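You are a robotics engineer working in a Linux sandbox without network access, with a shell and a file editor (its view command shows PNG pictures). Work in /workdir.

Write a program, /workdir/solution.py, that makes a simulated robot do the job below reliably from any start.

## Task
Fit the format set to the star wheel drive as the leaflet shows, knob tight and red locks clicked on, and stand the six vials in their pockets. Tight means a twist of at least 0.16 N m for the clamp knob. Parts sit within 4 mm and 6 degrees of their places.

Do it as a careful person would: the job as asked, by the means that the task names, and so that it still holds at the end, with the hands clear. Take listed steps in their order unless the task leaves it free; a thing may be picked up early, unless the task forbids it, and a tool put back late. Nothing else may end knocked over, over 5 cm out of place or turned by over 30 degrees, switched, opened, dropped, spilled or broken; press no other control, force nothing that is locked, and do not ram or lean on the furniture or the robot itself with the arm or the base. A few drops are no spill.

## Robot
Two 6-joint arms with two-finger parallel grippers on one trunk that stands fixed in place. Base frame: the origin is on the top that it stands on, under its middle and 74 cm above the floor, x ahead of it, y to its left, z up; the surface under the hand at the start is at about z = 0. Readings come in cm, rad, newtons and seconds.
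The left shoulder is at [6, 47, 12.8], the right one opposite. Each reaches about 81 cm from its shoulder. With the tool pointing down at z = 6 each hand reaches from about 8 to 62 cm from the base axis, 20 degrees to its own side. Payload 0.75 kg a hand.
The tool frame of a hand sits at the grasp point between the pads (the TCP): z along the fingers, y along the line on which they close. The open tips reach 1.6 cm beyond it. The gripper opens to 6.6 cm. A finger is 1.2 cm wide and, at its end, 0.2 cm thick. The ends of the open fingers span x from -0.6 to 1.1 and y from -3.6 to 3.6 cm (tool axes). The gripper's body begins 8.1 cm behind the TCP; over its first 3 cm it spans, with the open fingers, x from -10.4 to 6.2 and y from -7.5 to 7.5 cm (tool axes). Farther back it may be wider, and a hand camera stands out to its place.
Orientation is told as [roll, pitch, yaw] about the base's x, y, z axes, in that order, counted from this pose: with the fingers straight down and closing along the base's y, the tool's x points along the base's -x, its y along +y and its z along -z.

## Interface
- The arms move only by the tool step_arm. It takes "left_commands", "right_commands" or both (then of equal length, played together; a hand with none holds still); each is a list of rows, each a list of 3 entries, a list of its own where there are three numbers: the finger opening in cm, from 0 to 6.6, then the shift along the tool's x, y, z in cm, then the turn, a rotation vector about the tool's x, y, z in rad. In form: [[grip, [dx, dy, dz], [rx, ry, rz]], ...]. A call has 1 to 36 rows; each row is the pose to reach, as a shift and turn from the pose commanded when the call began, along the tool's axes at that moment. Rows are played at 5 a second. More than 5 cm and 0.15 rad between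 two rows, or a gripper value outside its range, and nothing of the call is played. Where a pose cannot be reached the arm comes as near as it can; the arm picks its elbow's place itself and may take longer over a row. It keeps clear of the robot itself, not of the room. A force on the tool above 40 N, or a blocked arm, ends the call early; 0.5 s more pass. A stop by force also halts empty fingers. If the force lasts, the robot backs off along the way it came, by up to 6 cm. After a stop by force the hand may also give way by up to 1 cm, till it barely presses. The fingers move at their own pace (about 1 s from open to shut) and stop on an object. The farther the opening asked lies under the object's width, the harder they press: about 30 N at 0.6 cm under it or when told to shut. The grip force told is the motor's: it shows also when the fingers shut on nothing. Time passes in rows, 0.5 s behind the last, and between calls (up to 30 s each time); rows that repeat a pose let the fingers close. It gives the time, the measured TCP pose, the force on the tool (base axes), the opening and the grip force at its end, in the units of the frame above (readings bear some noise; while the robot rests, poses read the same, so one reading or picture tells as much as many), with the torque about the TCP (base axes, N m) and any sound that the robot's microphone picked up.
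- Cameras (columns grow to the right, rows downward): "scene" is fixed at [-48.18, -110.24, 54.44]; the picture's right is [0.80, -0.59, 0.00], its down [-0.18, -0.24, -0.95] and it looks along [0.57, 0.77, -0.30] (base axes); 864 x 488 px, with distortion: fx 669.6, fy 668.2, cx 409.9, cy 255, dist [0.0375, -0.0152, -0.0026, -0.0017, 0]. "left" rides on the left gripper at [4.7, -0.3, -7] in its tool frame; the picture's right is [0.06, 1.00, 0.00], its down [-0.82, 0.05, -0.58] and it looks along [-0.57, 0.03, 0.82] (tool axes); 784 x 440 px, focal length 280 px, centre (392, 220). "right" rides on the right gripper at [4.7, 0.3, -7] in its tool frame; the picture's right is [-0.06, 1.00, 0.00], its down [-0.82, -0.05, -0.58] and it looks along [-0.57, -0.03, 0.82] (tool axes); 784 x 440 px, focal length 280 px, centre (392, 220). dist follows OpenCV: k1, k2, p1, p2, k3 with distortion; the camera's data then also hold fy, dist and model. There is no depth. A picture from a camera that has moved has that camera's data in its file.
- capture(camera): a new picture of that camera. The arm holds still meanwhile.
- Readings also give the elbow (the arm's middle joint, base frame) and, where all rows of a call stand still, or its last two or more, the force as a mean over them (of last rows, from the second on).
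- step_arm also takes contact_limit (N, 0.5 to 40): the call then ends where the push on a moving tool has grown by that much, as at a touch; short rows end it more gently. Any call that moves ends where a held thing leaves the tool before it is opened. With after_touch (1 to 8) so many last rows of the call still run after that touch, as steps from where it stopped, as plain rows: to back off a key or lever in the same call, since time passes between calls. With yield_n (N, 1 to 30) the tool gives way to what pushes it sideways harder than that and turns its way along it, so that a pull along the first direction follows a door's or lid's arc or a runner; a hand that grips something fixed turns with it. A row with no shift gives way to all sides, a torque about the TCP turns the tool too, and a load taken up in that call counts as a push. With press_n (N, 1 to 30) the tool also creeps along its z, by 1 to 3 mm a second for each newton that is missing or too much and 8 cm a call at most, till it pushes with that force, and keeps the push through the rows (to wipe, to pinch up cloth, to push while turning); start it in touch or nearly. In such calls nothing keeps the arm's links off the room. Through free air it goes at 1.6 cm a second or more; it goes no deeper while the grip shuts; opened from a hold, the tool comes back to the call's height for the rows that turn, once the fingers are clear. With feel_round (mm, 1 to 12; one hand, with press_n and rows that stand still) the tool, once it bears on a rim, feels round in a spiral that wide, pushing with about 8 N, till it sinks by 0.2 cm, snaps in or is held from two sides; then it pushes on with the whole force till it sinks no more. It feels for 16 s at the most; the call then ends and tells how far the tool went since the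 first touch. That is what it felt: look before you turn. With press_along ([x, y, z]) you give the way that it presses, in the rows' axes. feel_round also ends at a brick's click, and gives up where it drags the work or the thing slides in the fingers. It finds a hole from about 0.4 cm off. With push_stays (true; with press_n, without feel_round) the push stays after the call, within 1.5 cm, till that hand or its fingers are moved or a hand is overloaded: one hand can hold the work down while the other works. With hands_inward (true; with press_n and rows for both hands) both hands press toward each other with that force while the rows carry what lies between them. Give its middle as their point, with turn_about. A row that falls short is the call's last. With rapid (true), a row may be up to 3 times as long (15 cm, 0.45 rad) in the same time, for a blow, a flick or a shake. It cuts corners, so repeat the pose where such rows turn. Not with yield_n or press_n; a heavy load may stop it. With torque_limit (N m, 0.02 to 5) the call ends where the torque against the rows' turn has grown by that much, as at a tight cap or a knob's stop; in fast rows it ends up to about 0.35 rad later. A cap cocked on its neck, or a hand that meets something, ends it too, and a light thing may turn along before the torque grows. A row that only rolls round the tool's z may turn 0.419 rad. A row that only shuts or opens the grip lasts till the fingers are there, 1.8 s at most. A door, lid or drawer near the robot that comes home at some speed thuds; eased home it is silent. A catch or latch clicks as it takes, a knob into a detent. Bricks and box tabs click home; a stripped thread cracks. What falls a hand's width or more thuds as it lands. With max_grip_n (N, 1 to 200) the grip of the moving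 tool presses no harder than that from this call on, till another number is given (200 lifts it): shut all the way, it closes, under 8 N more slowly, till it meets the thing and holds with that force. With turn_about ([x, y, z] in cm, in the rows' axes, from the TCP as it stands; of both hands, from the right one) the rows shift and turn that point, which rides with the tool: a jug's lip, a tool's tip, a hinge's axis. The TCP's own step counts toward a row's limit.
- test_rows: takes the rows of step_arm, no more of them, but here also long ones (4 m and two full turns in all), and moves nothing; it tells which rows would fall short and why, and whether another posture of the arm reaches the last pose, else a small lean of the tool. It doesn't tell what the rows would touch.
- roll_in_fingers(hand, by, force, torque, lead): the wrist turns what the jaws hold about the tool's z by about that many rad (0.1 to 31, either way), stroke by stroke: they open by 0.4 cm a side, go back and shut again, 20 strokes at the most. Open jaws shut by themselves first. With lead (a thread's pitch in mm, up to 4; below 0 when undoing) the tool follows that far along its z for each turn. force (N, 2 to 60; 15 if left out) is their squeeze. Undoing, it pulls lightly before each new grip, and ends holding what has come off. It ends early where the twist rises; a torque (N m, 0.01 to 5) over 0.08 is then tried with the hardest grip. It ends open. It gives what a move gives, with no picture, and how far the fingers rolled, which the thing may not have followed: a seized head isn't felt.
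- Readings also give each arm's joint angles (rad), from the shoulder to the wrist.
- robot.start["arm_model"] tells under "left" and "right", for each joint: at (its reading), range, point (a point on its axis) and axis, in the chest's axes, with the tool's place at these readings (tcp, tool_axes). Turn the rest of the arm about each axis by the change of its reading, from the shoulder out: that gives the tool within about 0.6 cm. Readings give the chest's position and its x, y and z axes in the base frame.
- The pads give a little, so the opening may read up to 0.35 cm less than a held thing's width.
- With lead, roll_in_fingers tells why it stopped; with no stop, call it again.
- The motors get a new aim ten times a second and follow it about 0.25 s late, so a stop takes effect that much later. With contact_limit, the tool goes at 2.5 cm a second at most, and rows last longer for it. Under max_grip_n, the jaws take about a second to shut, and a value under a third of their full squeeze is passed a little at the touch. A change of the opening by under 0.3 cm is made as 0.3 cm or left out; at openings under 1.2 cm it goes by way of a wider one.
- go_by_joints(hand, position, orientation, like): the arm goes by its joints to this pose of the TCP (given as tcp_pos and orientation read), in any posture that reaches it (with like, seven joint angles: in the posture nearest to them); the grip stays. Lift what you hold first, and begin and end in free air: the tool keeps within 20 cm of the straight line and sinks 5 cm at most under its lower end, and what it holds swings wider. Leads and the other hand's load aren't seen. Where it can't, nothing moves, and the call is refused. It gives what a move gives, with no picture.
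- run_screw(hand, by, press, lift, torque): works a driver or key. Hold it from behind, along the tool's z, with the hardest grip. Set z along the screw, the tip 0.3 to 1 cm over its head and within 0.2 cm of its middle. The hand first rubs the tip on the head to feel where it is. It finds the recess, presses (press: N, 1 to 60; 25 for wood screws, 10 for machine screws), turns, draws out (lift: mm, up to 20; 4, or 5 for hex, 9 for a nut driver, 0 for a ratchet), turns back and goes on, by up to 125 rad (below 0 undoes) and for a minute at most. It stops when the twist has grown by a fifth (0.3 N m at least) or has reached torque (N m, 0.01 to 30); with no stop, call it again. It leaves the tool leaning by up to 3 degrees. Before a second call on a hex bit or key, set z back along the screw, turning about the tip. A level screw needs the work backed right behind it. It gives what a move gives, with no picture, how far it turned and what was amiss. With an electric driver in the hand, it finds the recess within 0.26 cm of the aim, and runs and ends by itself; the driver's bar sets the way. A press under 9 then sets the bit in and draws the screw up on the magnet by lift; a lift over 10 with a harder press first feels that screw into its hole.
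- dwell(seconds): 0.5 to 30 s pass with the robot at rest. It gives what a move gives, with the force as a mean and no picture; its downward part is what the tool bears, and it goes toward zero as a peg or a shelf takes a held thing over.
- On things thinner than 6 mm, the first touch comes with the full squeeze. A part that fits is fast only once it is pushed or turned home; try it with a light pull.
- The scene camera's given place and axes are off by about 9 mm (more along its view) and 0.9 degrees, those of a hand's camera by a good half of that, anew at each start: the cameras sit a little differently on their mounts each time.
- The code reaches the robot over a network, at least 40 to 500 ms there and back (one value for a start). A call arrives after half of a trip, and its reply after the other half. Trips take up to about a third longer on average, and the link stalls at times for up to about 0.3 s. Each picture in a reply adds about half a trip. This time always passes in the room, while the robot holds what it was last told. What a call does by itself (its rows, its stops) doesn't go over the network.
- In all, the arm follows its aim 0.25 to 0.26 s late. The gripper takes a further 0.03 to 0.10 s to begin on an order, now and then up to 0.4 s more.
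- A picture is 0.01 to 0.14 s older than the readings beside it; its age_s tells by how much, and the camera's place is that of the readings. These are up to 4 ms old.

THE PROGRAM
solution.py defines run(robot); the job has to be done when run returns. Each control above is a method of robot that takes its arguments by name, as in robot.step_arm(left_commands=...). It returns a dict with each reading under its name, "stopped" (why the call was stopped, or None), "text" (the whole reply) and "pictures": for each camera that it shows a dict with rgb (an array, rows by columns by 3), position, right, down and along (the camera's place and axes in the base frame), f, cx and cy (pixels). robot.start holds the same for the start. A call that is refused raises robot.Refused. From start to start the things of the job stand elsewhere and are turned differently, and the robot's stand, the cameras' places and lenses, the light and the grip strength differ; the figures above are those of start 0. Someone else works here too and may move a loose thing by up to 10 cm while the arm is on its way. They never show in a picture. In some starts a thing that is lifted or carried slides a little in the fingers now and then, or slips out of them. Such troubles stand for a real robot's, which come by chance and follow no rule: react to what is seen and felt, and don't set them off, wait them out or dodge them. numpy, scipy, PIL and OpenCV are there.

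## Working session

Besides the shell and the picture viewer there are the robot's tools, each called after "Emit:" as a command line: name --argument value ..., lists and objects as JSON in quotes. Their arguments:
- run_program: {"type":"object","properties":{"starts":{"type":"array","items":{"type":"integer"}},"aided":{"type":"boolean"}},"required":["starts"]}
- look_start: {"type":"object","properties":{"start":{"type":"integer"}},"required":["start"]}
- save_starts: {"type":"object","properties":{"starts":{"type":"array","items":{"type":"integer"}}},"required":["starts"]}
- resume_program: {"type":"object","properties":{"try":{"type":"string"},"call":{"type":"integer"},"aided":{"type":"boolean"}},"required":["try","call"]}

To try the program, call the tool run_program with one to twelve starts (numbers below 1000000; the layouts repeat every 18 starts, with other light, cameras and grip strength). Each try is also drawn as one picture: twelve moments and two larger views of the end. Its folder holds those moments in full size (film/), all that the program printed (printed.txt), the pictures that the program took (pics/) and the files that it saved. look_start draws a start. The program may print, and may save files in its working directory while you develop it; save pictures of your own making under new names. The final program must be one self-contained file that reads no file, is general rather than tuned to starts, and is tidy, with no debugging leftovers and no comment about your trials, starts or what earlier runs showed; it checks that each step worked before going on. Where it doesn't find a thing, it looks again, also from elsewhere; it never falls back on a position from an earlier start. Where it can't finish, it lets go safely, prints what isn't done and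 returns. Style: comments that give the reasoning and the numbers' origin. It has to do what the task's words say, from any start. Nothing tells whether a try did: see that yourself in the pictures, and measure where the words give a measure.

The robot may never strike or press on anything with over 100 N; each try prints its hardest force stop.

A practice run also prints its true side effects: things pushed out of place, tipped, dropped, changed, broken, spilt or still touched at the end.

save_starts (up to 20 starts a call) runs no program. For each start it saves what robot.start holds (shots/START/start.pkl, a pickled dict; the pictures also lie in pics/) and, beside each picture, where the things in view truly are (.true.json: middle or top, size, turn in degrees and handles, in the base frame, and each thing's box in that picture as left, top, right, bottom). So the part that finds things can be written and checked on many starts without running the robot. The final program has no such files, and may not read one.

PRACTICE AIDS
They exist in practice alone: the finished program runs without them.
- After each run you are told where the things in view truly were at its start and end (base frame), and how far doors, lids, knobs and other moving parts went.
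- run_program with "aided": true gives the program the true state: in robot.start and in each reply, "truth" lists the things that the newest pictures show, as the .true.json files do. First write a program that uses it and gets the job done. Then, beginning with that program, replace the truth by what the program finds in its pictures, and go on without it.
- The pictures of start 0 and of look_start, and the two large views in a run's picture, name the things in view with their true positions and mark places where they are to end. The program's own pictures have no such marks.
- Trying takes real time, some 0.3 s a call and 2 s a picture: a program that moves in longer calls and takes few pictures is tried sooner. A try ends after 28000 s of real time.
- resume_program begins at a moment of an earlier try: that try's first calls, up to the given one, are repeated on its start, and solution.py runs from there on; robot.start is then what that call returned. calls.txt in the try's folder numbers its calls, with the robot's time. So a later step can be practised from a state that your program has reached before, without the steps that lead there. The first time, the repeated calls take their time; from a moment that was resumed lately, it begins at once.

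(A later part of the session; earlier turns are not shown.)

Emit:
run_program --starts '[300,301,302,303,304,305,306,307,308,309]'

```text
start 300: the program ran to its end; ended at 1139 s after 632 calls; force stops 0; side effects: none; picture: runs/034_start300/film.png
truly, at the start (base frame, cm): bronze thrust ring middle [35.5, 44.7, 0.4], turned -103.0 degrees; thick steel washer middle [17.4, 2.7, 0.4], turned -172.0 degrees; star wheel middle [22.2, 22.6, 1.1], turned 10.0 degrees; star wheel middle [47.2, 18.5, 1.1], turned -110.0 degrees; curved guide middle [39.4, -22.3, 0.7], turned -96.0 degrees; curved guide middle [38.8, -33.8, 0.7], turned -76.0 degrees; test vial middle [52.7, -44.5, 3.9], turned -56.0 degrees; test vial middle [38.0, -43.3, 3.9], turned -137.0 degrees; test vial middle [14.4, -8.0, 3.9], turned -18.0 degrees; test vial middle [64.3, -32.7, 3.9], turned -36.0 degrees; test vial middle [20.1, -39.8, 3.9], turned -61.0 degrees; test vial middle [51.2, -14.5, 3.9], turned -142.0 degrees; clamp knob middle [30.0, 35.8, 1.8], turned -123.0 degrees; quick lock middle [26.3, 10.4, 1.1], turned -104.0 degrees; quick lock middle [22.3, -28.0, 1.1], turned -57.0 degrees; quick lock middle [23.8, -16.0, 1.1], turned 164.0 degrees
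truly, at the end (base frame, cm): thick steel washer middle [38.0, -3.9, 6.8], turned -132.0 degrees; star wheel middle [38.0, -4.0, 5.3], turned 90.0 degrees; star wheel middle [38.0, -4.0, 3.1], turned 180.0 degrees; curved guide middle [38.0, 3.7, 3.5], turned 90.0 degrees; curved guide middle [38.1, -11.6, 3.5], turned -90.0 degrees; test vial middle [42.5, -8.5, 5.1], turned 31.0 degrees; test vial middle [38.1, -10.3, 5.1], turned -106.0 degrees; test vial middle [38.1, 2.4, 5.1], turned 39.0 degrees; test vial middle [33.6, -8.4, 5.1], turned -14.0 degrees; test vial middle [33.6, 0.5, 5.1], turned 46.0 degrees; test vial middle [42.5, 0.7, 5.1], turned -140.0 degrees; clamp knob middle [38.0, -4.0, 8.9], turned 169.0 degrees; quick lock middle [43.8, 3.4, 5.3], turned -80.0 degrees; quick lock middle [32.2, -11.4, 5.3], turned -70.0 degrees; quick lock middle [43.8, -11.4, 5.3], turned 111.0 degrees; quick lock middle [32.2, 3.4, 5.3], turned -173.0 degrees
bronze ring: it is no longer under the hand
the format set is fitted

start 301: the program ran to its end; ended at 1112 s after 635 calls; force stops 0; side effects: none; picture: runs/034_start301/film.png
truly, at the start (base frame, cm): bronze thrust ring middle [64.1, 24.9, 0.4], turned 139.0 degrees; thick steel washer middle [17.6, 23.6, 0.4], turned -83.0 degrees; star wheel middle [30.5, 18.5, 1.1], turned -78.0 degrees; star wheel middle [47.2, 18.5, 1.1], turned -110.0 degrees; curved guide middle [10.9, -12.2, 0.7], turned -18.0 degrees; curved guide middle [40.8, -30.7, 0.7], turned -85.0 degrees; test vial middle [42.6, -38.3, 3.9], turned 111.0 degrees; test vial middle [42.8, -21.4, 3.9], turned -87.0 degrees; test vial middle [30.7, -51.0, 3.9], turned 161.0 degrees; test vial middle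 [42.3, -44.9, 3.9], turned 0.0 degrees; test vial middle [20.1, -36.4, 3.9], turned 24.0 degrees; test vial middle [43.9, -51.1, 3.9], turned -79.0 degrees; clamp knob middle [49.9, 37.2, 2.8], turned -16.0 degrees; quick lock middle [51.1, 1.6, 1.1], turned 178.0 degrees; quick lock middle [14.7, 14.9, 1.1], turned 70.0 degrees; quick lock middle [24.0, -8.7, 1.1], turned 143.0 degrees
truly, at the end (base frame, cm): thick steel washer middle [38.0, -4.0, 6.8], turned -160.0 degrees; star wheel middle [38.0, -4.0, 5.3], turned 0.0 degrees; star wheel middle [38.0, -3.9, 3.1], turned -90.0 degrees; curved guide middle [38.0, 3.7, 3.5], turned 90.0 degrees; curved guide middle [38.0, -11.6, 3.5], turned -90.0 degrees; test vial middle [33.4, 0.6, 5.1], turned -145.0 degrees; test vial middle [42.6, 0.7, 5.1], turned -105.0 degrees; test vial middle [42.6, -8.5, 5.1], turned -116.0 degrees; test vial middle [38.0, -10.3, 5.1], turned 46.0 degrees; test vial middle [38.0, 2.5, 5.1], turned 131.0 degrees; test vial middle [33.5, -8.5, 5.1], turned -46.0 degrees; clamp knob middle [38.0, -4.0, 8.9], turned -52.0 degrees; quick lock middle [32.2, -11.4, 5.3], turned -159.0 degrees; quick lock middle [32.2, 3.4, 5.3], turned 32.0 degrees; quick lock middle [43.8, -11.4, 5.3], turned -6.0 degrees; quick lock middle [43.8, 3.4, 5.3], turned -176.0 degrees
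bronze ring: it is no longer under the hand
lock: a move was refused (the rows must be a list of 1 to 36 entries)
the format set is fitted

start 302: the program ran to its end; ended at 1284 s after 643 calls; force stops 0; side effects: none; picture: runs/034_start302/film.png
truly, at the start (base frame, cm): bronze thrust ring middle [40.5, 47.8, 0.4], turned 21.0 degrees; thick steel washer middle [32.0, 47.5, 0.4], turned -53.0 degrees; star wheel middle [14.7, 15.6, 1.1], turned -102.0 degrees; star wheel middle [42.2, 23.5, 1.1], turned -110.0 degrees; curved guide middle [36.3, -17.6, 0.7], turned -91.0 degrees; curved guide middle [33.0, -25.2, 0.7], turned -90.0 degrees; test vial middle [37.1, -46.2, 3.9], turned 68.0 degrees; test vial middle [58.4, -39.1, 3.9], turned 23.0 degrees; test vial middle [47.6, -25.4, 3.9], turned -154.0 degrees; test vial middle [23.3, -32.0, 3.9], turned 134.0 degrees; test vial middle [43.9, -32.9, 3.9], turned 24.0 degrees; test vial middle [60.2, -31.4, 3.9], turned 28.0 degrees; clamp knob middle [21.0, 35.3, 1.6], turned 162.0 degrees; quick lock middle [45.9, 11.1, 1.1], turned -146.0 degrees; quick lock middle [1.9, -7.3, 1.1], turned -64.0 degrees; quick lock middle [2.7, -25.7, 1.1], turned -143.0 degrees
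truly, at the end (base frame, cm): thick steel washer middle [33.0, 1.1, 6.8], turned -53.0 degrees; star wheel middle [33.0, 1.0, 5.3], turned -91.0 degrees; star wheel middle [33.0, 1.0, 3.1], turned -91.0 degrees; curved guide middle [33.0, 8.6, 3.5], turned 90.0 degrees; curved guide middle [33.1, -6.5, 3.5], turned -90.0 degrees; test vial middle [32.8, -5.3, 5.1], turned 112.0 degrees; test vial middle [37.6, 5.5, 5.1], turned 24.0 degrees; test vial middle [28.5, 5.6, 5.1], turned -128.0 degrees; test vial middle [37.5, -3.6, 5.1], turned 146.0 degrees; test vial middle [33.1, 7.4, 5.1], turned 71.0 degrees; test vial middle [28.5, -3.4, 5.1], turned 55.0 degrees; clamp knob middle [33.0, 1.0, 8.9], turned 67.0 degrees; quick lock middle [38.8, 8.4, 5.3], turned -24.0 degrees; quick lock middle [38.8, -6.4, 5.3], turned -67.0 degrees; quick lock middle [27.2, -6.4, 5.3], turned 175.0 degrees; quick lock middle [27.2, 8.4, 5.3], turned -67.0 degrees
knob: something is in the way now
knob: it is not where it was
the format set is fitted

start 303: the program ran to its end; ended at 1187 s after 628 calls; force stops 0; side effects: none; picture: runs/034_start303/film.png
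truly, at the start (base frame, cm): bronze thrust ring middle [43.2, 43.9, 1.4], turned -164.0 degrees; thick steel washer middle [32.4, -2.5, 1.6], turned -4.0 degrees; star wheel middle [24.5, 25.3, 1.1], turned 88.0 degrees; star wheel middle [41.5, 25.7, 1.1], turned -112.0 degrees; curved guide middle [27.8, -14.8, 0.7], turned -98.0 degrees; curved guide middle [36.3, -28.9, 0.7], turned -70.0 degrees; test vial middle [46.1, -17.7, 3.9], turned -73.0 degrees; test vial middle [20.6, -34.9, 3.9], turned -168.0 degrees; test vial middle [40.0, -39.2, 3.9], turned -11.0 degrees; test vial middle [17.0, -23.8, 3.9], turned 136.0 degrees; test vial middle [56.4, -27.6, 3.9], turned -160.0 degrees; test vial middle [49.9, -37.6, 3.9], turned -26.0 degrees; clamp knob middle [19.8, 38.7, 1.6], turned 100.0 degrees; quick lock middle [12.6, -9.4, 1.1], turned 70.0 degrees; quick lock middle [14.0, 25.6, 1.1], turned -27.0 degrees; quick lock middle [14.3, -0.3, 1.1], turned -169.0 degrees
truly, at the end (base frame, cm): thick steel washer middle [33.0, 1.0, 6.8], turned -8.0 degrees; star wheel middle [33.0, 1.0, 5.3], turned 90.0 degrees; star wheel middle [33.0, 1.0, 3.1], turned -180.0 degrees; curved guide middle [33.0, 8.7, 3.5], turned 90.0 degrees; curved guide middle [33.0, -6.6, 3.5], turned -90.0 degrees; test vial middle [37.5, 5.6, 5.1], turned -35.0 degrees; test vial middle [28.6, 5.5, 5.1], turned -108.0 degrees; test vial middle [33.0, -5.3, 5.1], turned 25.0 degrees; test vial middle [33.0, 7.5, 5.1], turned 167.0 degrees; test vial middle [28.5, -3.6, 5.1], turned -146.0 degrees; test vial middle [37.5, -3.4, 5.1], turned 54.0 degrees; clamp knob middle [33.0, 1.0, 8.9], turned 68.0 degrees; quick lock middle [27.2, -6.4, 5.3], turned 64.0 degrees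; quick lock middle [38.8, 8.4, 5.3], turned 28.0 degrees; quick lock middle [27.2, 8.4, 5.3], turned 157.0 degrees; quick lock middle [38.8, -6.4, 5.3], turned -113.0 degrees
the format set is fitted

start 304: the program ran to its end; ended at 1191 s after 600 calls; force stops 0; side effects: none; picture: runs/034_start304/film.png
truly, at the start (base frame, cm): bronze thrust ring middle [48.3, 44.2, 0.4], turned 26.0 degrees; thick steel washer middle [58.2, 37.9, 0.4], turned 39.0 degrees; star wheel middle [17.3, 24.5, 1.1], turned -80.0 degrees; star wheel middle [45.0, 19.7, 1.1], turned -179.0 degrees; curved guide middle [29.5, -43.0, 0.7], turned -99.0 degrees; curved guide middle [40.1, -32.2, 0.7], turned -82.0 degrees; test vial middle [63.6, -30.5, 3.9], turned -114.0 degrees; test vial middle [37.4, -51.1, 3.9], turned -109.0 degrees; test vial middle [59.2, -49.9, 3.9], turned 36.0 degrees; test vial middle [18.2, -19.2, 3.9], turned 23.0 degrees; test vial middle [52.4, -53.4, 3.9], turned 173.0 degrees; test vial middle [44.5, -44.6, 3.9], turned 178.0 degrees; clamp knob middle [34.2, 20.8, 1.6], turned -89.0 degrees; quick lock middle [11.6, -1.2, 1.1], turned 126.0 degrees; quick lock middle [14.5, -14.2, 1.1], turned -18.0 degrees; quick lock middle [24.0, -20.1, 1.1], turned 120.0 degrees
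truly, at the end (base frame, cm): thick steel washer middle [38.0, -4.0, 6.8], turned -38.0 degrees; star wheel middle [38.0, -3.9, 5.3], turned 0.0 degrees; star wheel middle [38.0, -3.9, 3.1], turned -180.0 degrees; curved guide middle [38.0, -11.6, 3.5], turned -90.0 degrees; curved guide middle [38.0, 3.6, 3.5], turned 91.0 degrees; test vial middle [33.3, -8.5, 5.1], turned -119.0 degrees; test vial middle [33.5, 0.6, 5.1], turned 26.0 degrees; test vial middle [42.7, 0.6, 5.1], turned 67.0 degrees; test vial middle [42.6, -8.6, 5.1], turned -88.0 degrees; test vial middle [38.0, -10.4, 5.1], turned -154.0 degrees; clamp knob middle [38.0, -4.0, 8.9], turned -111.0 degrees; quick lock middle [43.8, -11.4, 5.3], turned 83.0 degrees; quick lock middle [32.2, 3.4, 5.3], turned 26.0 degrees; quick lock middle [43.8, 3.4, 5.3], turned 82.0 degrees; hub board middle [42.5, 32.5, 0.9], turned -90.0 degrees
bronze ring: it is no longer under the hand
the format set is fitted

start 305: the program ran to its end; ended at 1180 s after 608 calls; force stops 0; side effects: none; picture: runs/034_start305/film.png
truly, at the start (base frame, cm): bronze thrust ring middle [39.2, -0.5, 1.6], turned -162.0 degrees; thick steel washer middle [34.3, 44.0, 0.4], turned 145.0 degrees; star wheel middle [30.5, 18.5, 1.1], turned -78.0 degrees; star wheel middle [47.2, 18.5, 1.1], turned -110.0 degrees; curved guide middle [22.5, -42.9, 0.7], turned -9.0 degrees; curved guide middle [43.9, -28.6, 0.7], turned -88.0 degrees; test vial middle [46.1, -18.4, 3.9], turned -127.0 degrees; test vial middle [22.3, -13.9, 3.9], turned 127.0 degrees; test vial middle [32.5, -42.1, 3.9], turned -37.0 degrees; test vial middle [40.3, -19.3, 3.9], turned -126.0 degrees; test vial middle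 [47.1, -48.7, 3.9], turned 35.0 degrees; test vial middle [40.4, -42.8, 3.9], turned 48.0 degrees; clamp knob middle [44.9, 38.7, 1.6], turned 16.0 degrees; quick lock middle [8.5, 7.7, 1.1], turned 165.0 degrees; quick lock middle [8.7, -11.8, 1.1], turned -83.0 degrees; quick lock middle [24.2, -20.7, 1.1], turned -33.0 degrees
truly, at the end (base frame, cm): thick steel washer middle [38.0, -3.9, 6.8], turned 174.0 degrees; star wheel middle [38.0, -4.0, 5.3], turned -1.0 degrees; star wheel middle [38.0, -4.0, 3.1], turned -91.0 degrees; curved guide middle [38.0, -11.6, 3.5], turned -90.0 degrees; curved guide middle [38.0, 3.6, 3.5], turned 90.0 degrees; test vial middle [42.6, 0.4, 5.1], turned -100.0 degrees; test vial middle [38.1, 2.4, 5.1], turned 154.0 degrees; test vial middle [33.5, -8.4, 5.1], turned -37.0 degrees; test vial middle [33.4, 0.7, 5.1], turned -5.0 degrees; test vial middle [38.0, -10.3, 5.1], turned 86.0 degrees; test vial middle [42.5, -8.7, 5.1], turned 138.0 degrees; clamp knob middle [38.0, -4.0, 8.9], turned 67.0 degrees; quick lock middle [43.8, -11.4, 5.3], turned 121.0 degrees; quick lock middle [32.2, -11.4, 5.3], turned -22.0 degrees; quick lock middle [32.2, 3.4, 5.3], turned -110.0 degrees; quick lock middle [43.8, 3.4, 5.3], turned -91.0 degrees
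the format set is fitted

start 306: the program ran to its end; ended at 1044 s after 563 calls; force stops 0; side effects: none; picture: runs/034_start306/film.png
truly, at the start (base frame, cm): bronze thrust ring middle [45.5, 37.9, 1.6], turned 157.0 degrees; thick steel washer middle [40.2, 45.6, 0.4], turned -43.0 degrees; star wheel middle [19.3, 20.4, 1.1], turned -88.0 degrees; star wheel middle [37.2, 18.5, 1.1], turned -110.0 degrees; curved guide middle [28.5, -22.4, 0.7], turned -82.0 degrees; curved guide middle [27.1, -30.8, 0.7], turned -88.0 degrees; test vial middle [38.5, -40.2, 3.9], turned -79.0 degrees; test vial middle [19.0, -44.8, 3.9], turned 137.0 degrees; test vial middle [41.7, -25.8, 3.9], turned 155.0 degrees; test vial middle [56.4, -30.0, 3.9], turned -14.0 degrees; test vial middle [19.9, -38.6, 3.9], turned -81.0 degrees; test vial middle [40.0, -53.4, 3.9], turned 11.0 degrees; clamp knob middle [20.1, 39.6, 1.6], turned 163.0 degrees; quick lock middle [11.4, -2.1, 1.1], turned 18.0 degrees; quick lock middle [10.8, -19.1, 1.1], turned -117.0 degrees; quick lock middle [13.6, 3.6, 1.1], turned 64.0 degrees
truly, at the end (base frame, cm): thick steel washer middle [28.0, -4.0, 6.8], turned -44.0 degrees; star wheel middle [28.0, -4.0, 5.3], turned -180.0 degrees; star wheel middle [28.0, -4.0, 3.1], turned -90.0 degrees; curved guide middle [28.0, 3.6, 3.5], turned 90.0 degrees; curved guide middle [28.0, -11.6, 3.5], turned -89.0 degrees; test vial middle [32.6, 0.7, 5.1], turned -35.0 degrees; test vial middle [28.1, -10.4, 5.1], turned -10.0 degrees; test vial middle [32.6, -8.4, 5.1], turned -131.0 degrees; test vial middle [23.6, -8.5, 5.1], turned -48.0 degrees; test vial middle [27.9, 2.5, 5.1], turned -19.0 degrees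; test vial middle [23.3, 0.6, 5.1], turned 148.0 degrees; clamp knob middle [28.0, -4.0, 8.9], turned -112.0 degrees; quick lock middle [33.8, -11.4, 5.3], turned 23.0 degrees; quick lock middle [33.8, 3.4, 5.3], turned 50.0 degrees; quick lock middle [22.2, -11.4, 5.3], turned -98.0 degrees; hub board middle [36.5, 34.1, 0.9], turned -90.0 degrees
the format set is fitted

start 307: the program ran to its end; ended at 1320 s after 680 calls; force stops 1, the hardest at 40 N; side effects: none; picture: runs/034_start307/film.png
truly, at the start (base frame, cm): bronze thrust ring middle [63.6, 28.9, 0.4], turned 94.0 degrees; thick steel washer middle [47.1, 44.5, 0.4], turned 158.0 degrees; star wheel middle [26.9, 17.6, 1.1], turned -158.0 degrees; star wheel middle [47.2, 18.5, 1.1], turned -110.0 degrees; curved guide middle [27.1, -19.7, 0.7], turned -90.0 degrees; curved guide middle [39.5, -34.4, 0.7], turned -86.0 degrees; test vial middle [65.2, -30.4, 3.9], turned -154.0 degrees; test vial middle [59.3, -38.3, 3.9], turned 85.0 degrees; test vial middle [37.3, -45.3, 3.9], turned -163.0 degrees; test vial middle [21.8, -38.2, 3.9], turned 14.0 degrees; test vial middle [50.6, -18.4, 3.9], turned 26.0 degrees; test vial middle [55.0, -30.4, 3.9], turned -153.0 degrees; clamp knob middle [38.8, 41.3, 1.6], turned -146.0 degrees; quick lock middle [51.2, 0.0, 1.1], turned -66.0 degrees; quick lock middle [17.0, -5.6, 1.1], turned -142.0 degrees; quick lock middle [32.0, -26.8, 1.1], turned 33.0 degrees
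truly, at the end (base frame, cm): thick steel washer middle [38.0, -4.0, 6.8], turned 158.0 degrees; star wheel middle [38.0, -4.0, 5.3], turned -90.0 degrees; star wheel middle [38.0, -4.0, 3.1], turned -90.0 degrees; curved guide middle [38.0, 3.5, 3.5], turned 90.0 degrees; curved guide middle [38.0, -11.6, 3.5], turned -90.0 degrees; test vial middle [33.6, -8.4, 5.1], turned 109.0 degrees; test vial middle [42.5, -8.6, 5.1], turned -173.0 degrees; test vial middle [33.5, 0.6, 5.1], turned -26.0 degrees; test vial middle [38.1, 2.4, 5.1], turned 129.0 degrees; test vial middle [42.6, 0.6, 5.1], turned 39.0 degrees; test vial middle [38.0, -10.4, 5.1], turned -94.0 degrees; clamp knob middle [38.0, -4.0, 8.9], turned -175.0 degrees; quick lock middle [43.8, -11.4, 5.3], turned -114.0 degrees; quick lock middle [43.8, 3.4, 5.3], turned -63.0 degrees; quick lock middle [32.2, -11.4, 5.3], turned 33.0 degrees; quick lock middle [32.2, 3.4, 5.3], turned -115.0 degrees
star wheel: the left arm was held up (stopped in row 5 (left hand): the held thing left the tool; the commanded pose is now the measured one)
vial: the right arm was held up (stopped in row 3 (right hand): the force on the tool passed its limit at 40 N (the readings are from after the stop); the commanded pose is now the measured one)
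vial: it is not where it was
the format set is fitted

start 308: the program ran to its end; ended at 1270 s after 644 calls; force stops 0; side effects: none; picture: runs/034_start308/film.png
truly, at the start (base frame, cm): bronze thrust ring middle [43.2, 42.1, 0.4], turned -165.0 degrees; thick steel washer middle [27.2, 38.7, 0.4], turned -161.0 degrees; star wheel middle [19.5, 14.0, 1.1], turned -90.0 degrees; star wheel middle [47.2, 18.5, 1.1], turned -110.0 degrees; curved guide middle [35.3, -22.2, 0.7], turned -99.0 degrees; curved guide middle [38.0, -30.2, 0.7], turned -90.0 degrees; test vial middle [17.7, -25.7, 3.9], turned 82.0 degrees; test vial middle [52.1, -49.2, 3.9], turned -69.0 degrees; test vial middle [53.5, -40.8, 3.9], turned -94.0 degrees; test vial middle [38.3, -44.6, 3.9], turned -137.0 degrees; test vial middle [16.0, -32.8, 3.9], turned -154.0 degrees; test vial middle [54.0, -29.5, 3.9], turned -113.0 degrees; clamp knob middle [56.9, 37.9, 1.6], turned 157.0 degrees; quick lock middle [51.6, -0.7, 1.1], turned -47.0 degrees; quick lock middle [50.0, 6.7, 1.1], turned -44.0 degrees; quick lock middle [18.4, -16.8, 1.1], turned 162.0 degrees
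truly, at the end (base frame, cm): thick steel washer middle [38.0, -3.9, 6.8], turned -127.0 degrees; star wheel middle [38.0, -4.0, 5.3], turned -90.0 degrees; star wheel middle [38.0, -4.0, 3.1], turned -90.0 degrees; curved guide middle [38.1, -11.6, 3.5], turned -90.0 degrees; curved guide middle [38.0, 3.6, 3.5], turned 90.0 degrees; test vial middle [38.1, 2.4, 5.1], turned 175.0 degrees; test vial middle [42.5, -8.6, 5.1], turned 39.0 degrees; test vial middle [38.1, -10.3, 5.1], turned -51.0 degrees; test vial middle [33.6, -8.5, 5.1], turned -137.0 degrees; test vial middle [33.6, 0.7, 5.1], turned -86.0 degrees; test vial middle [42.7, 0.5, 5.1], turned -100.0 degrees; clamp knob middle [38.0, -4.0, 8.9], turned 129.0 degrees; quick lock middle [32.2, 3.4, 5.3], turned 67.0 degrees; quick lock middle [43.8, 3.4, 5.3], turned -58.0 degrees; quick lock middle [32.2, -11.4, 5.3], turned 160.0 degrees; quick lock middle [43.8, -11.4, 5.3], turned -130.0 degrees
guide: it is no longer under the hand
the format set is fitted

start 309: the program ran to its end; ended at 1285 s after 652 calls; force stops 0; side effects: none; picture: runs/034_start309/film.png
truly, at the start (base frame, cm): bronze thrust ring middle [57.0, 42.6, 0.4], turned 96.0 degrees; thick steel washer middle [49.3, 44.4, 0.4], turned 45.0 degrees; star wheel middle [12.1, 23.6, 1.1], turned 6.0 degrees; star wheel middle [42.2, 23.5, 1.1], turned -110.0 degrees; curved guide middle [31.4, -16.0, 0.7], turned 89.0 degrees; curved guide middle [32.3, -24.4, 0.7], turned -93.0 degrees; test vial middle [33.8, -34.0, 3.9], turned 108.0 degrees; test vial middle [53.7, -46.1, 3.9], turned -92.0 degrees; test vial middle [5.9, -32.9, 3.9], turned 31.0 degrees; test vial middle [46.4, -28.9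, 3.9], turned 110.0 degrees; test vial middle [12.4, -28.2, 3.9], turned -143.0 degrees; test vial middle [32.8, -44.8, 3.9], turned -64.0 degrees; clamp knob middle [32.5, 44.7, 1.6], turned 90.0 degrees; quick lock middle [46.0, -14.9, 1.1], turned 78.0 degrees; quick lock middle [46.8, 0.8, 1.1], turned -93.0 degrees; quick lock middle [13.9, 0.2, 1.1], turned 71.0 degrees
truly, at the end (base frame, cm): thick steel washer middle [33.0, 1.0, 6.8], turned -43.0 degrees; star wheel middle [33.0, 1.0, 5.3], turned 90.0 degrees; star wheel middle [33.0, 1.0, 3.1], turned -90.0 degrees; curved guide middle [33.0, -6.6, 3.5], turned -90.0 degrees; curved guide middle [33.0, 8.5, 3.5], turned 90.0 degrees; test vial middle [37.7, -3.5, 5.1], turned 151.0 degrees; test vial middle [37.5, 5.6, 5.1], turned -79.0 degrees; test vial middle [28.5, -3.5, 5.1], turned 152.0 degrees; test vial middle [28.5, 5.6, 5.1], turned -174.0 degrees; test vial middle [33.0, 7.4, 5.1], turned -115.0 degrees; test vial middle [33.1, -5.3, 5.1], turned -48.0 degrees; clamp knob middle [33.0, 1.0, 8.9], turned 128.0 degrees; quick lock middle [38.8, -6.4, 5.3], turned 17.0 degrees; quick lock middle [38.8, 8.4, 5.3], turned 30.0 degrees; quick lock middle [27.2, 8.4, 5.3], turned 23.0 degrees; quick lock middle [27.2, -6.4, 5.3], turned 90.0 degrees
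star wheel: the left arm was held up (stopped in row 8 (left hand): the held thing left the tool; the commanded pose is now the measured one)
guide: it is no longer under the hand
the format set is fitted
```

View /workdir/runs/034_start304/film.png

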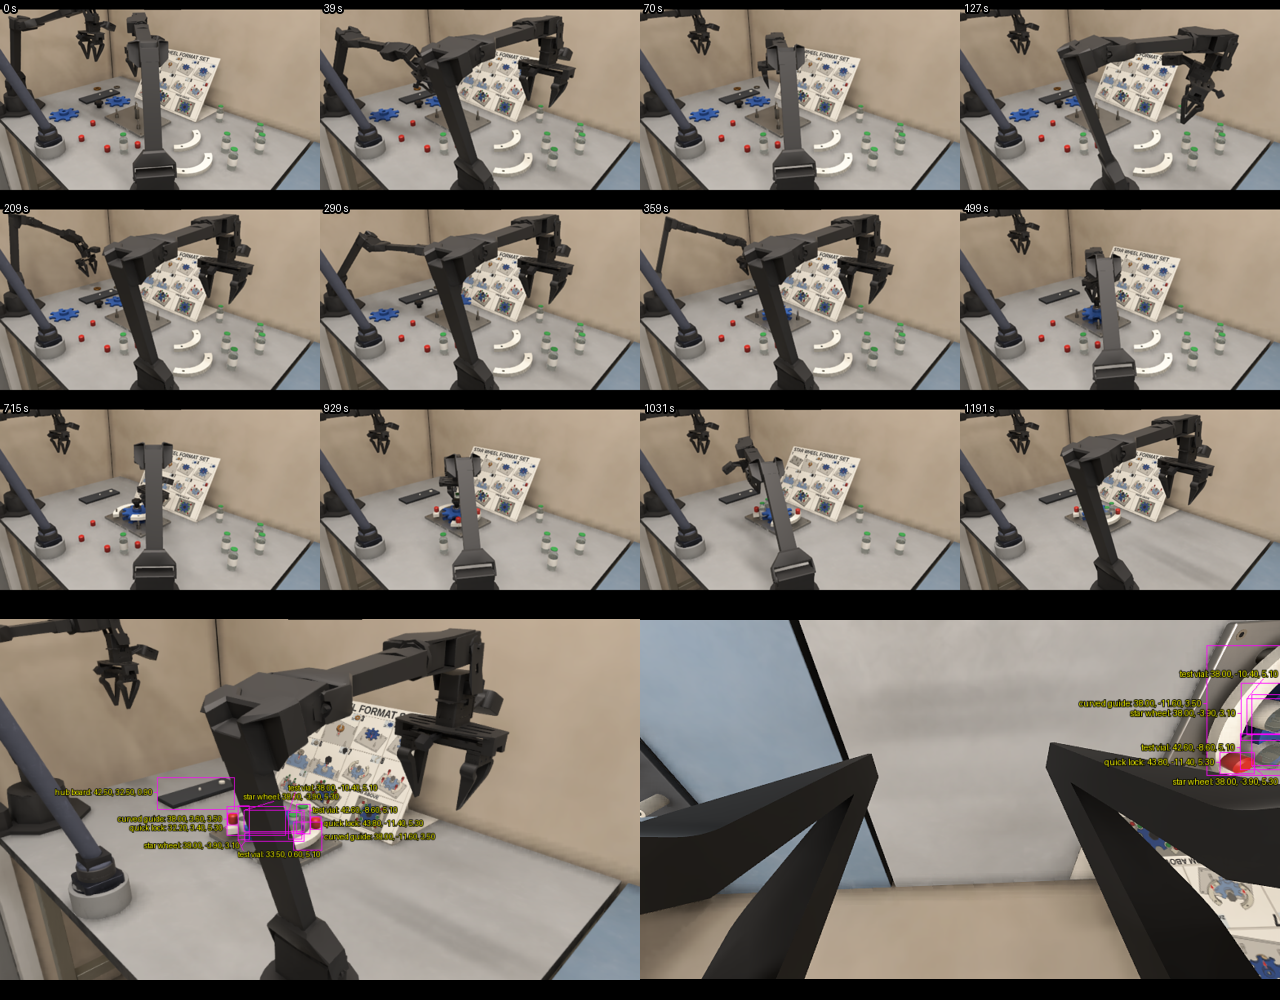

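```bash
cd /workdir && ls runs/034_start301 runs/034_start301/film | head -40; cat runs/034_start301/printed.txt; grep -n -i -E "refus|stopped" runs/034_start301/calls.txt | head; echo; grep -n -i -E "refus|stopped" runs/034_start307/calls.txt | head; sed -n 1,5p runs/034_start301/calls.txt | cut -c1-300
```

```text
runs/034_start301:
calls.txt
film
film.png
pics
printed.txt
solution.py

runs/034_start301/film:
00_0s.png
01_31s.png
02_82s.png
03_111s.png
04_198s.png
05_256s.png
06_359s.png
07_451s.png
08_626s.png
09_775s.png
10_1006s.png
11_1112s.png
bronze ring: it is no longer under the hand
lock: a move was refused (the rows must be a list of 1 to 36 entries)
the format set is fitted

1 4.0 s step_arm
2 8.0 s step_arm
3 12.9 s step_arm
4 13.0 s capture
5 16.5 s step_arm
```

```bash
cd /workdir && cat src/e_arm.py
```

```text
# ---------------------------------------------------------------- the arms

OPEN = 6.6
JOINTS = [0, 1, 3, 4, 5, 6]   # the third of the seven readings is a joint that these arms don't have
STIFFNESS = np.array([27, 165, 141, 6.5, 23, 6.5])     # of the joints in N m a rad, as the arm gives way to a push


class Trouble(Exception):
    """A step didn't work; it may be tried again."""


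class Arm:
    """One arm. Its joints are counted alike for both arms: waist, shoulder, elbow, roll, pitch, roll.

    The motors' readings are off by a constant angle in each joint, and the camera sits a little off on
    its mount. Calibration finds both; every pose that goes in or out here is a true one.
    """

    def __init__(self, robot, name):
        self.robot, self.name = robot, name
        self.side = 1 if name == 'left' else -1
        model, chest = robot.start['arm_model'][name], np.array(robot.start['chest position'])
        shoulder, elbow, wrist = np.array(model['point'])[[1, 3, 5]]
        self.shoulder = shoulder + chest
        self.upper, self.fore, self.hand = norm(elbow - shoulder), norm(wrist - elbow), norm(model['tcp'] - wrist)
        self.crank = np.arccos((elbow - shoulder)[2] / self.upper) - model['at'][1]
        self.limits = np.array(model['range'])[JOINTS]
        s = self.side
        axes = np.array([[0.06 * s, -0.818, -0.573], [0.998, 0.049 * s, 0.035 * s], [0, -0.574, 0.819]])
        self.given_mount = pose([4.7, -0.3 * s, -7], rot(rotvec(axes)))
        self.errors = np.zeros(17)     # 6 joint offsets, the camera's nudge on its mount, the base's shift and lean
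        self.biases = []               # of the TCP readings against the poses that come with the pictures
        self.grey = None               # the table's colour in this arm's camera
        self.grip = OPEN
        self.load = self.hold = self.width = None      # the thing in the fingers, its pose in tool axes, its width
        self.barred = []               # poses at which the robot wouldn't let it go, for its own body
        self.heard = ''                # the sounds since this was last emptied
        self.read(robot.start)
        self.lag = np.zeros(6)         # how far each joint's command leads its reading

    # -- kinematics

    def forward(self, q):
        base = rz(q[0])
        R = base @ ry(q[1] + q[2])
        wrist = self.shoulder + base @ ry(q[1] + self.crank) @ UP * self.upper + R[:, 2] * self.fore
        R = R @ rz(q[3]) @ ry(q[4]) @ rz(q[5])
        return pose(wrist + R[:, 2] * self.hand, R)

    def inverse(self, T):
        """The joints for a pose, elbow up and wrist unflipped; too far a pose gets the stretched arm."""
        w = T[:3, 3] - T[:3, 2] * self.hand - self.shoulder
        a, b = self.upper, self.fore
        d = np.clip(norm(w), 5, a + b - 0.01)
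        upper = np.arctan2(norm(w[:2]), w[2]) - np.arccos((a * a + d * d - b * b) / (2 * a * d))
        q = [heading(w), upper - self.crank, np.arccos((d * d - a * a - b * b) / (2 * a * b)) + self.crank]
        R = (rz(q[0]) @ ry(q[1] + q[2])).T @ T[:3, :3]
        return np.r_[q, np.arctan2(R[1, 2], R[0, 2]), np.arccos(np.clip(R[2, 2], -1, 1)), np.arctan2(R[2, 1], -R[2, 0])]

    def base(self, errors):
        return pose(self.shoulder + errors[12:15], rot([*errors[15:], 0])) @ pose(-self.shoulder)

    def tool_at(self, q, errors=None):
        errors = self.errors if errors is None else errors
        return self.base(errors) @ self.forward(q + errors[:6])

    def mount(self, errors=None):
        return nudge(self.given_mount, (self.errors if errors is None else errors)[6:12])

    def joints_for(self, T):
        return self.inverse(inv(self.base(self.errors)) @ T) - self.errors[:6]

    def stretch(self, T):
        """The wrist's distance from the shoulder; the arm is straight at 60.6."""
        return norm(T[:3, 3] - T[:3, 2] * self.hand - self.shoulder)

    def reaches(self, T, stretch=57.5):
        """Near full stretch the joints' friction reads as 30 N and more, and the hand can't be guided."""
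        if self.stretch(T) > stretch:
            return False
        q = self.joints_for(T)
        return bool((q > self.limits[:, 0] + 0.1).all() and (q < self.limits[:, 1] - 0.1).all()
                    and q[4] > 0.3 and abs(q[3]) < 1.6 and self.elbow_is_clear(q))

    def elbow_is_clear(self, q, slack=0.0):
        """A folded arm leans back. On the left a wall stands beside the table, so there the block at the
        top of the upper arm (10 cm wide, 5 deep) stays within 13 cm of the shoulder."""
        corners = np.array([[-2.5, 5, 32.5], [-2.5, -5, 32.5]]) @ (rz(q[0]) @ ry(q[1])).T
        return self.side < 0 or corners[:, 1].max() < 13 + slack

    @property
    def tool(self):
        return self.tool_at(self.q)

    @property
    def held(self):
        """The pose of the thing in the fingers."""
        return self.tool @ self.hold

    @property
    def grips(self):
        """Whether the fingers stand as wide as the thing: the pads give by up to 0.35 cm."""
        return -0.65 < self.opening - self.width < 0.5

    # -- readings

    def read(self, reply):
        roll, pitch, yaw = reply[self.name + '_orientation']
        self.reading = pose(reply[self.name + '_tcp_pos'], rz(yaw) @ ry(pitch) @ rx(roll) @ ry(pi))
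        bias = np.median(self.biases, 0) if self.biases else np.zeros(6)
        self.q = self.inverse(nudge(self.reading, bias))
        self.opening = reply[self.name + '_opening']
        self.twist = float(np.dot(reply[self.name + '_ft_torque'], -self.reading[:3, 2]))     # against a clockwise roll
        self.heard += reply.get('heard') or ''

    def look(self):
        picture = self.robot.capture(camera=self.name)['pictures'][self.name]
        axes = np.array([picture['right'], picture['down'], picture['along']]).T
        read = pose(picture['position'], rot(rotvec(axes))) @ inv(self.given_mount)
        self.biases.append(gap(read, self.reading))
        view = View(picture, None)
        view.arm, view.q, view.opening = self, self.inverse(read), self.opening
        return self.place(view)

    def place(self, view):
        """Gives one of this arm's views its pose, by what is known of the errors now."""
        view.tool = self.tool_at(view.q)
        view.camera = view.tool @ self.mount()
        view.block_fingers(view.tool, view.opening)
        return view

    # -- motion

    def play_band(self, q):
        """How far each joint's command must lead for it to move down and up: its friction, as measured.

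        The shoulder's grows with the reach, as it then carries more.
        """
        reach = self.upper * sin(q[1] + self.crank) + self.fore * sin(q[1] + q[2])
        shoulder = (-0.012 - 0.0007 * max(reach - 28, -8), 0.014 - 0.0002 * (reach - 28))
        return np.array([[-0.003, shoulder[0], -0.009, -0.003, -0.004, -0.004],
                         [0.003, shoulder[1], 0.007, 0.003, 0.004, 0.004]])

    def leads(self, path):
        """The commands that make the joints follow a path, and the last one's lead."""
        turned_at, lag, commands = self.q, self.lag, []
        for q in path:
            low, high = self.play_band(q)
            moved = q - turned_at
            wanted = np.where(moved > 0.001, high, np.where(moved < -0.001, low, lag))
            lag = lag + np.clip(wanted - lag, -0.02, 0.02) if len(commands) < len(path) - 1 else wanted
            turned_at = np.where(abs(moved) > 0.001, q, turned_at)
            commands.append(q + lag)
        return commands, lag

    def play(self, rows, command, **options):
        try:
            reply = self.robot.step_arm(**{self.name + '_commands': rows}, **options)
        except self.robot.Refused as refusal:
            raise Trouble(f'a move was refused ({refusal})') from refusal
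        self.read(reply)
        # After a stop, or a row that falls short, the robot commands the pose that it has come to.
        self.lag = np.zeros(6) if reply['stopped'] or 'out of reach' in reply['text'] else command - self.q
        return reply

    def rows(self, commands):
        """The rows that lead to these commanded joints, counted from the present command."""
        back = inv(self.forward(self.q + self.lag))
        steps = [back @ self.forward(q) for q in commands]
        return [[float(self.grip), T[:3, 3].tolist(), rotvec(T[:3, :3]).tolist()] for T in steps]

    def send(self, commands):
        return self.play(self.rows(commands), commands[-1])

    def is_barred(self, poses):
        """Whether the robot would stop short of one of these poses for its own body, with the fingers as they stand."""
        rows = self.rows([self.joints_for(T) for T in poses])
        return "robot's body" in self.robot.test_rows(**{self.name + '_commands': rows})['text']

    def follow(self, path):
        """Goes through free air along these joints, one set a row, with the friction allowed for."""
        while len(path):
            # A call has 36 rows at most, and a row's rotation vector can't pass half a turn.
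            turns = [norm(gap(self.forward(q), self.reading)[3:]) for q in path[:35]]
            n = next((k for k, turn in enumerate(turns) if turn > 2.8), len(turns))
            part, path, begin = path[:n], path[n:], self.q
            commands, lag = self.leads(part)
            reply = self.send(commands if len(path) else commands + commands[-1:])
            if reply['stopped'] or norm(gap(self.forward(self.q), self.forward(part[-1]))[:3]) > 3:
                raise Trouble(f'the {self.name} arm was held up ({reply["stopped"]})')
            # A joint that has moved stands at the edge of its band, wherever the command was thought to be.
            slid = (abs(self.q - begin) > 0.006) & ((self.q - begin) * lag > 0)
            self.lag = np.where(slid, lag, self.eased())

    def rows_between(self, at, length, turn, speed):
        """Joints along at(0..1), eased in and out, at no more than speed cm and 0.12 rad a row."""
        n = int(1.2 * max(length / speed, turn / 0.12)) + 1
        t = np.arange(1, n + 1) / n
        return [at(s) for s in t - 0.2 * sin(2 * pi * t) / (2 * pi)]

    def line(self, begin, goal, speed=2.5):
        """The joints on the straight way between two poses."""
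        step = gap(goal, begin)
        return self.rows_between(lambda s: self.joints_for(nudge(begin, step * s)),
                                 norm(step[:3]), norm(step[3:]), speed)

    def move(self, goal, speed=2.5):
        self.follow(self.line(self.tool, goal, speed))

    def swing(self, begin, end):
        """The joints on the way between two sets, never lower than the straight line between their ends."""
        heights = [self.tool_at(q)[2, 3] for q in (begin, end)]

        def at(s):
            q = begin + (end - begin) * s
            T = self.tool_at(q)
            return self.joints_for(lifted(T, max(0, heights[0] + (heights[1] - heights[0]) * s - T[2, 3])))

        way = [self.tool_at(at(s)) for s in np.linspace(0, 1, 13)]
        steps = np.array([gap(a, b) for a, b in zip(way, way[1:])])
        return self.rows_between(at, 12 * norm(steps[:, :3], axis=1).max(), 12 * norm(steps[:, 3:], axis=1).max(), 3.4)

        self.relax()
        self.grip = opening
        return self.send([self.q + self.lag])

    def sink(self, goal, speed):
        """Goes straight toward a pose that may lie beyond a touch. Each cm beyond it presses with about 5 N."""
        return self.send(self.leads(self.line(self.tool, goal, speed))[0])

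    def eased(self):
        """The commands' lead without any push."""
        return np.clip(self.lag, *self.play_band(self.q))

    def glide(self, command, rest=0):
        """Brings the command there in steps of 0.03 rad at most, and keeps it for rest rows more."""
        now = self.q + self.lag
        return self.send([*np.linspace(now, command, int(abs(command - now).max() / 0.03) + 3)[1:]] + [command] * rest)

    def relax(self):
        """Takes every push off, so that the hand neither jumps nor creeps when the fingers move."""
        return self.glide(self.q + self.play_band(self.q).mean(0))

    def bearing_down(self, goal, force):
        """The command that keeps the load right over goal, at its present height, and presses it down with force N.

        A command that just lies lower would also push it outward, by a third as much: the joints give way unevenly.
        """
        q = self.joints_for(lifted(goal, self.held[2, 3] - goal[2, 3]) @ inv(self.hold))
        heights = np.array([(self.tool_at(q + step) @ self.hold)[2, 3] for step in np.eye(7, 6) * 1e-3])
        levers = (heights[:6] - heights[6]) / 1e-3 / 100
        return q + self.eased() - force * levers / STIFFNESS

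    def rub(self, goal, reach, rows, twist):
        """Scans a patch reach cm to every side of goal under a push of 4 N: the waist sweeps, the wrist shakes.

        The shoulder and the elbow stick and then jump, so they are left out. The commands go 1.6 times as
        far, as the soft joints follow only in part.
        """
        k = np.arange(1, rows + 1)
        steps = np.zeros((rows, 6))
        steps[:, 0] = 1.6 * reach / norm((self.tool[:3, 3] - self.shoulder)[:2]) * sin(2 * pi * k / rows)
        steps[:, 4] = (1.6 * reach / self.hand + 0.004) * np.array([0, 1, 1, 0, -1, -1])[k % 6]
        steps[:, 5] = twist * sin(2 * pi * k / 9)
        return self.send(self.bearing_down(goal, 4) + steps)

    def roll(self, angle, pace, **options):
        """Turns the last joint alone, by pace rad a row. Above 0 is clockwise, seen along the fingers."""
        turns = np.linspace(0, angle, int(abs(angle) / pace) + 2)[1:]
        rows = [[float(self.grip), [0, 0, 0], [0, 0, turn]] for turn in turns.tolist()]
        return self.play(rows, self.q + self.lag + np.eye(6)[5] * angle, **options)
```

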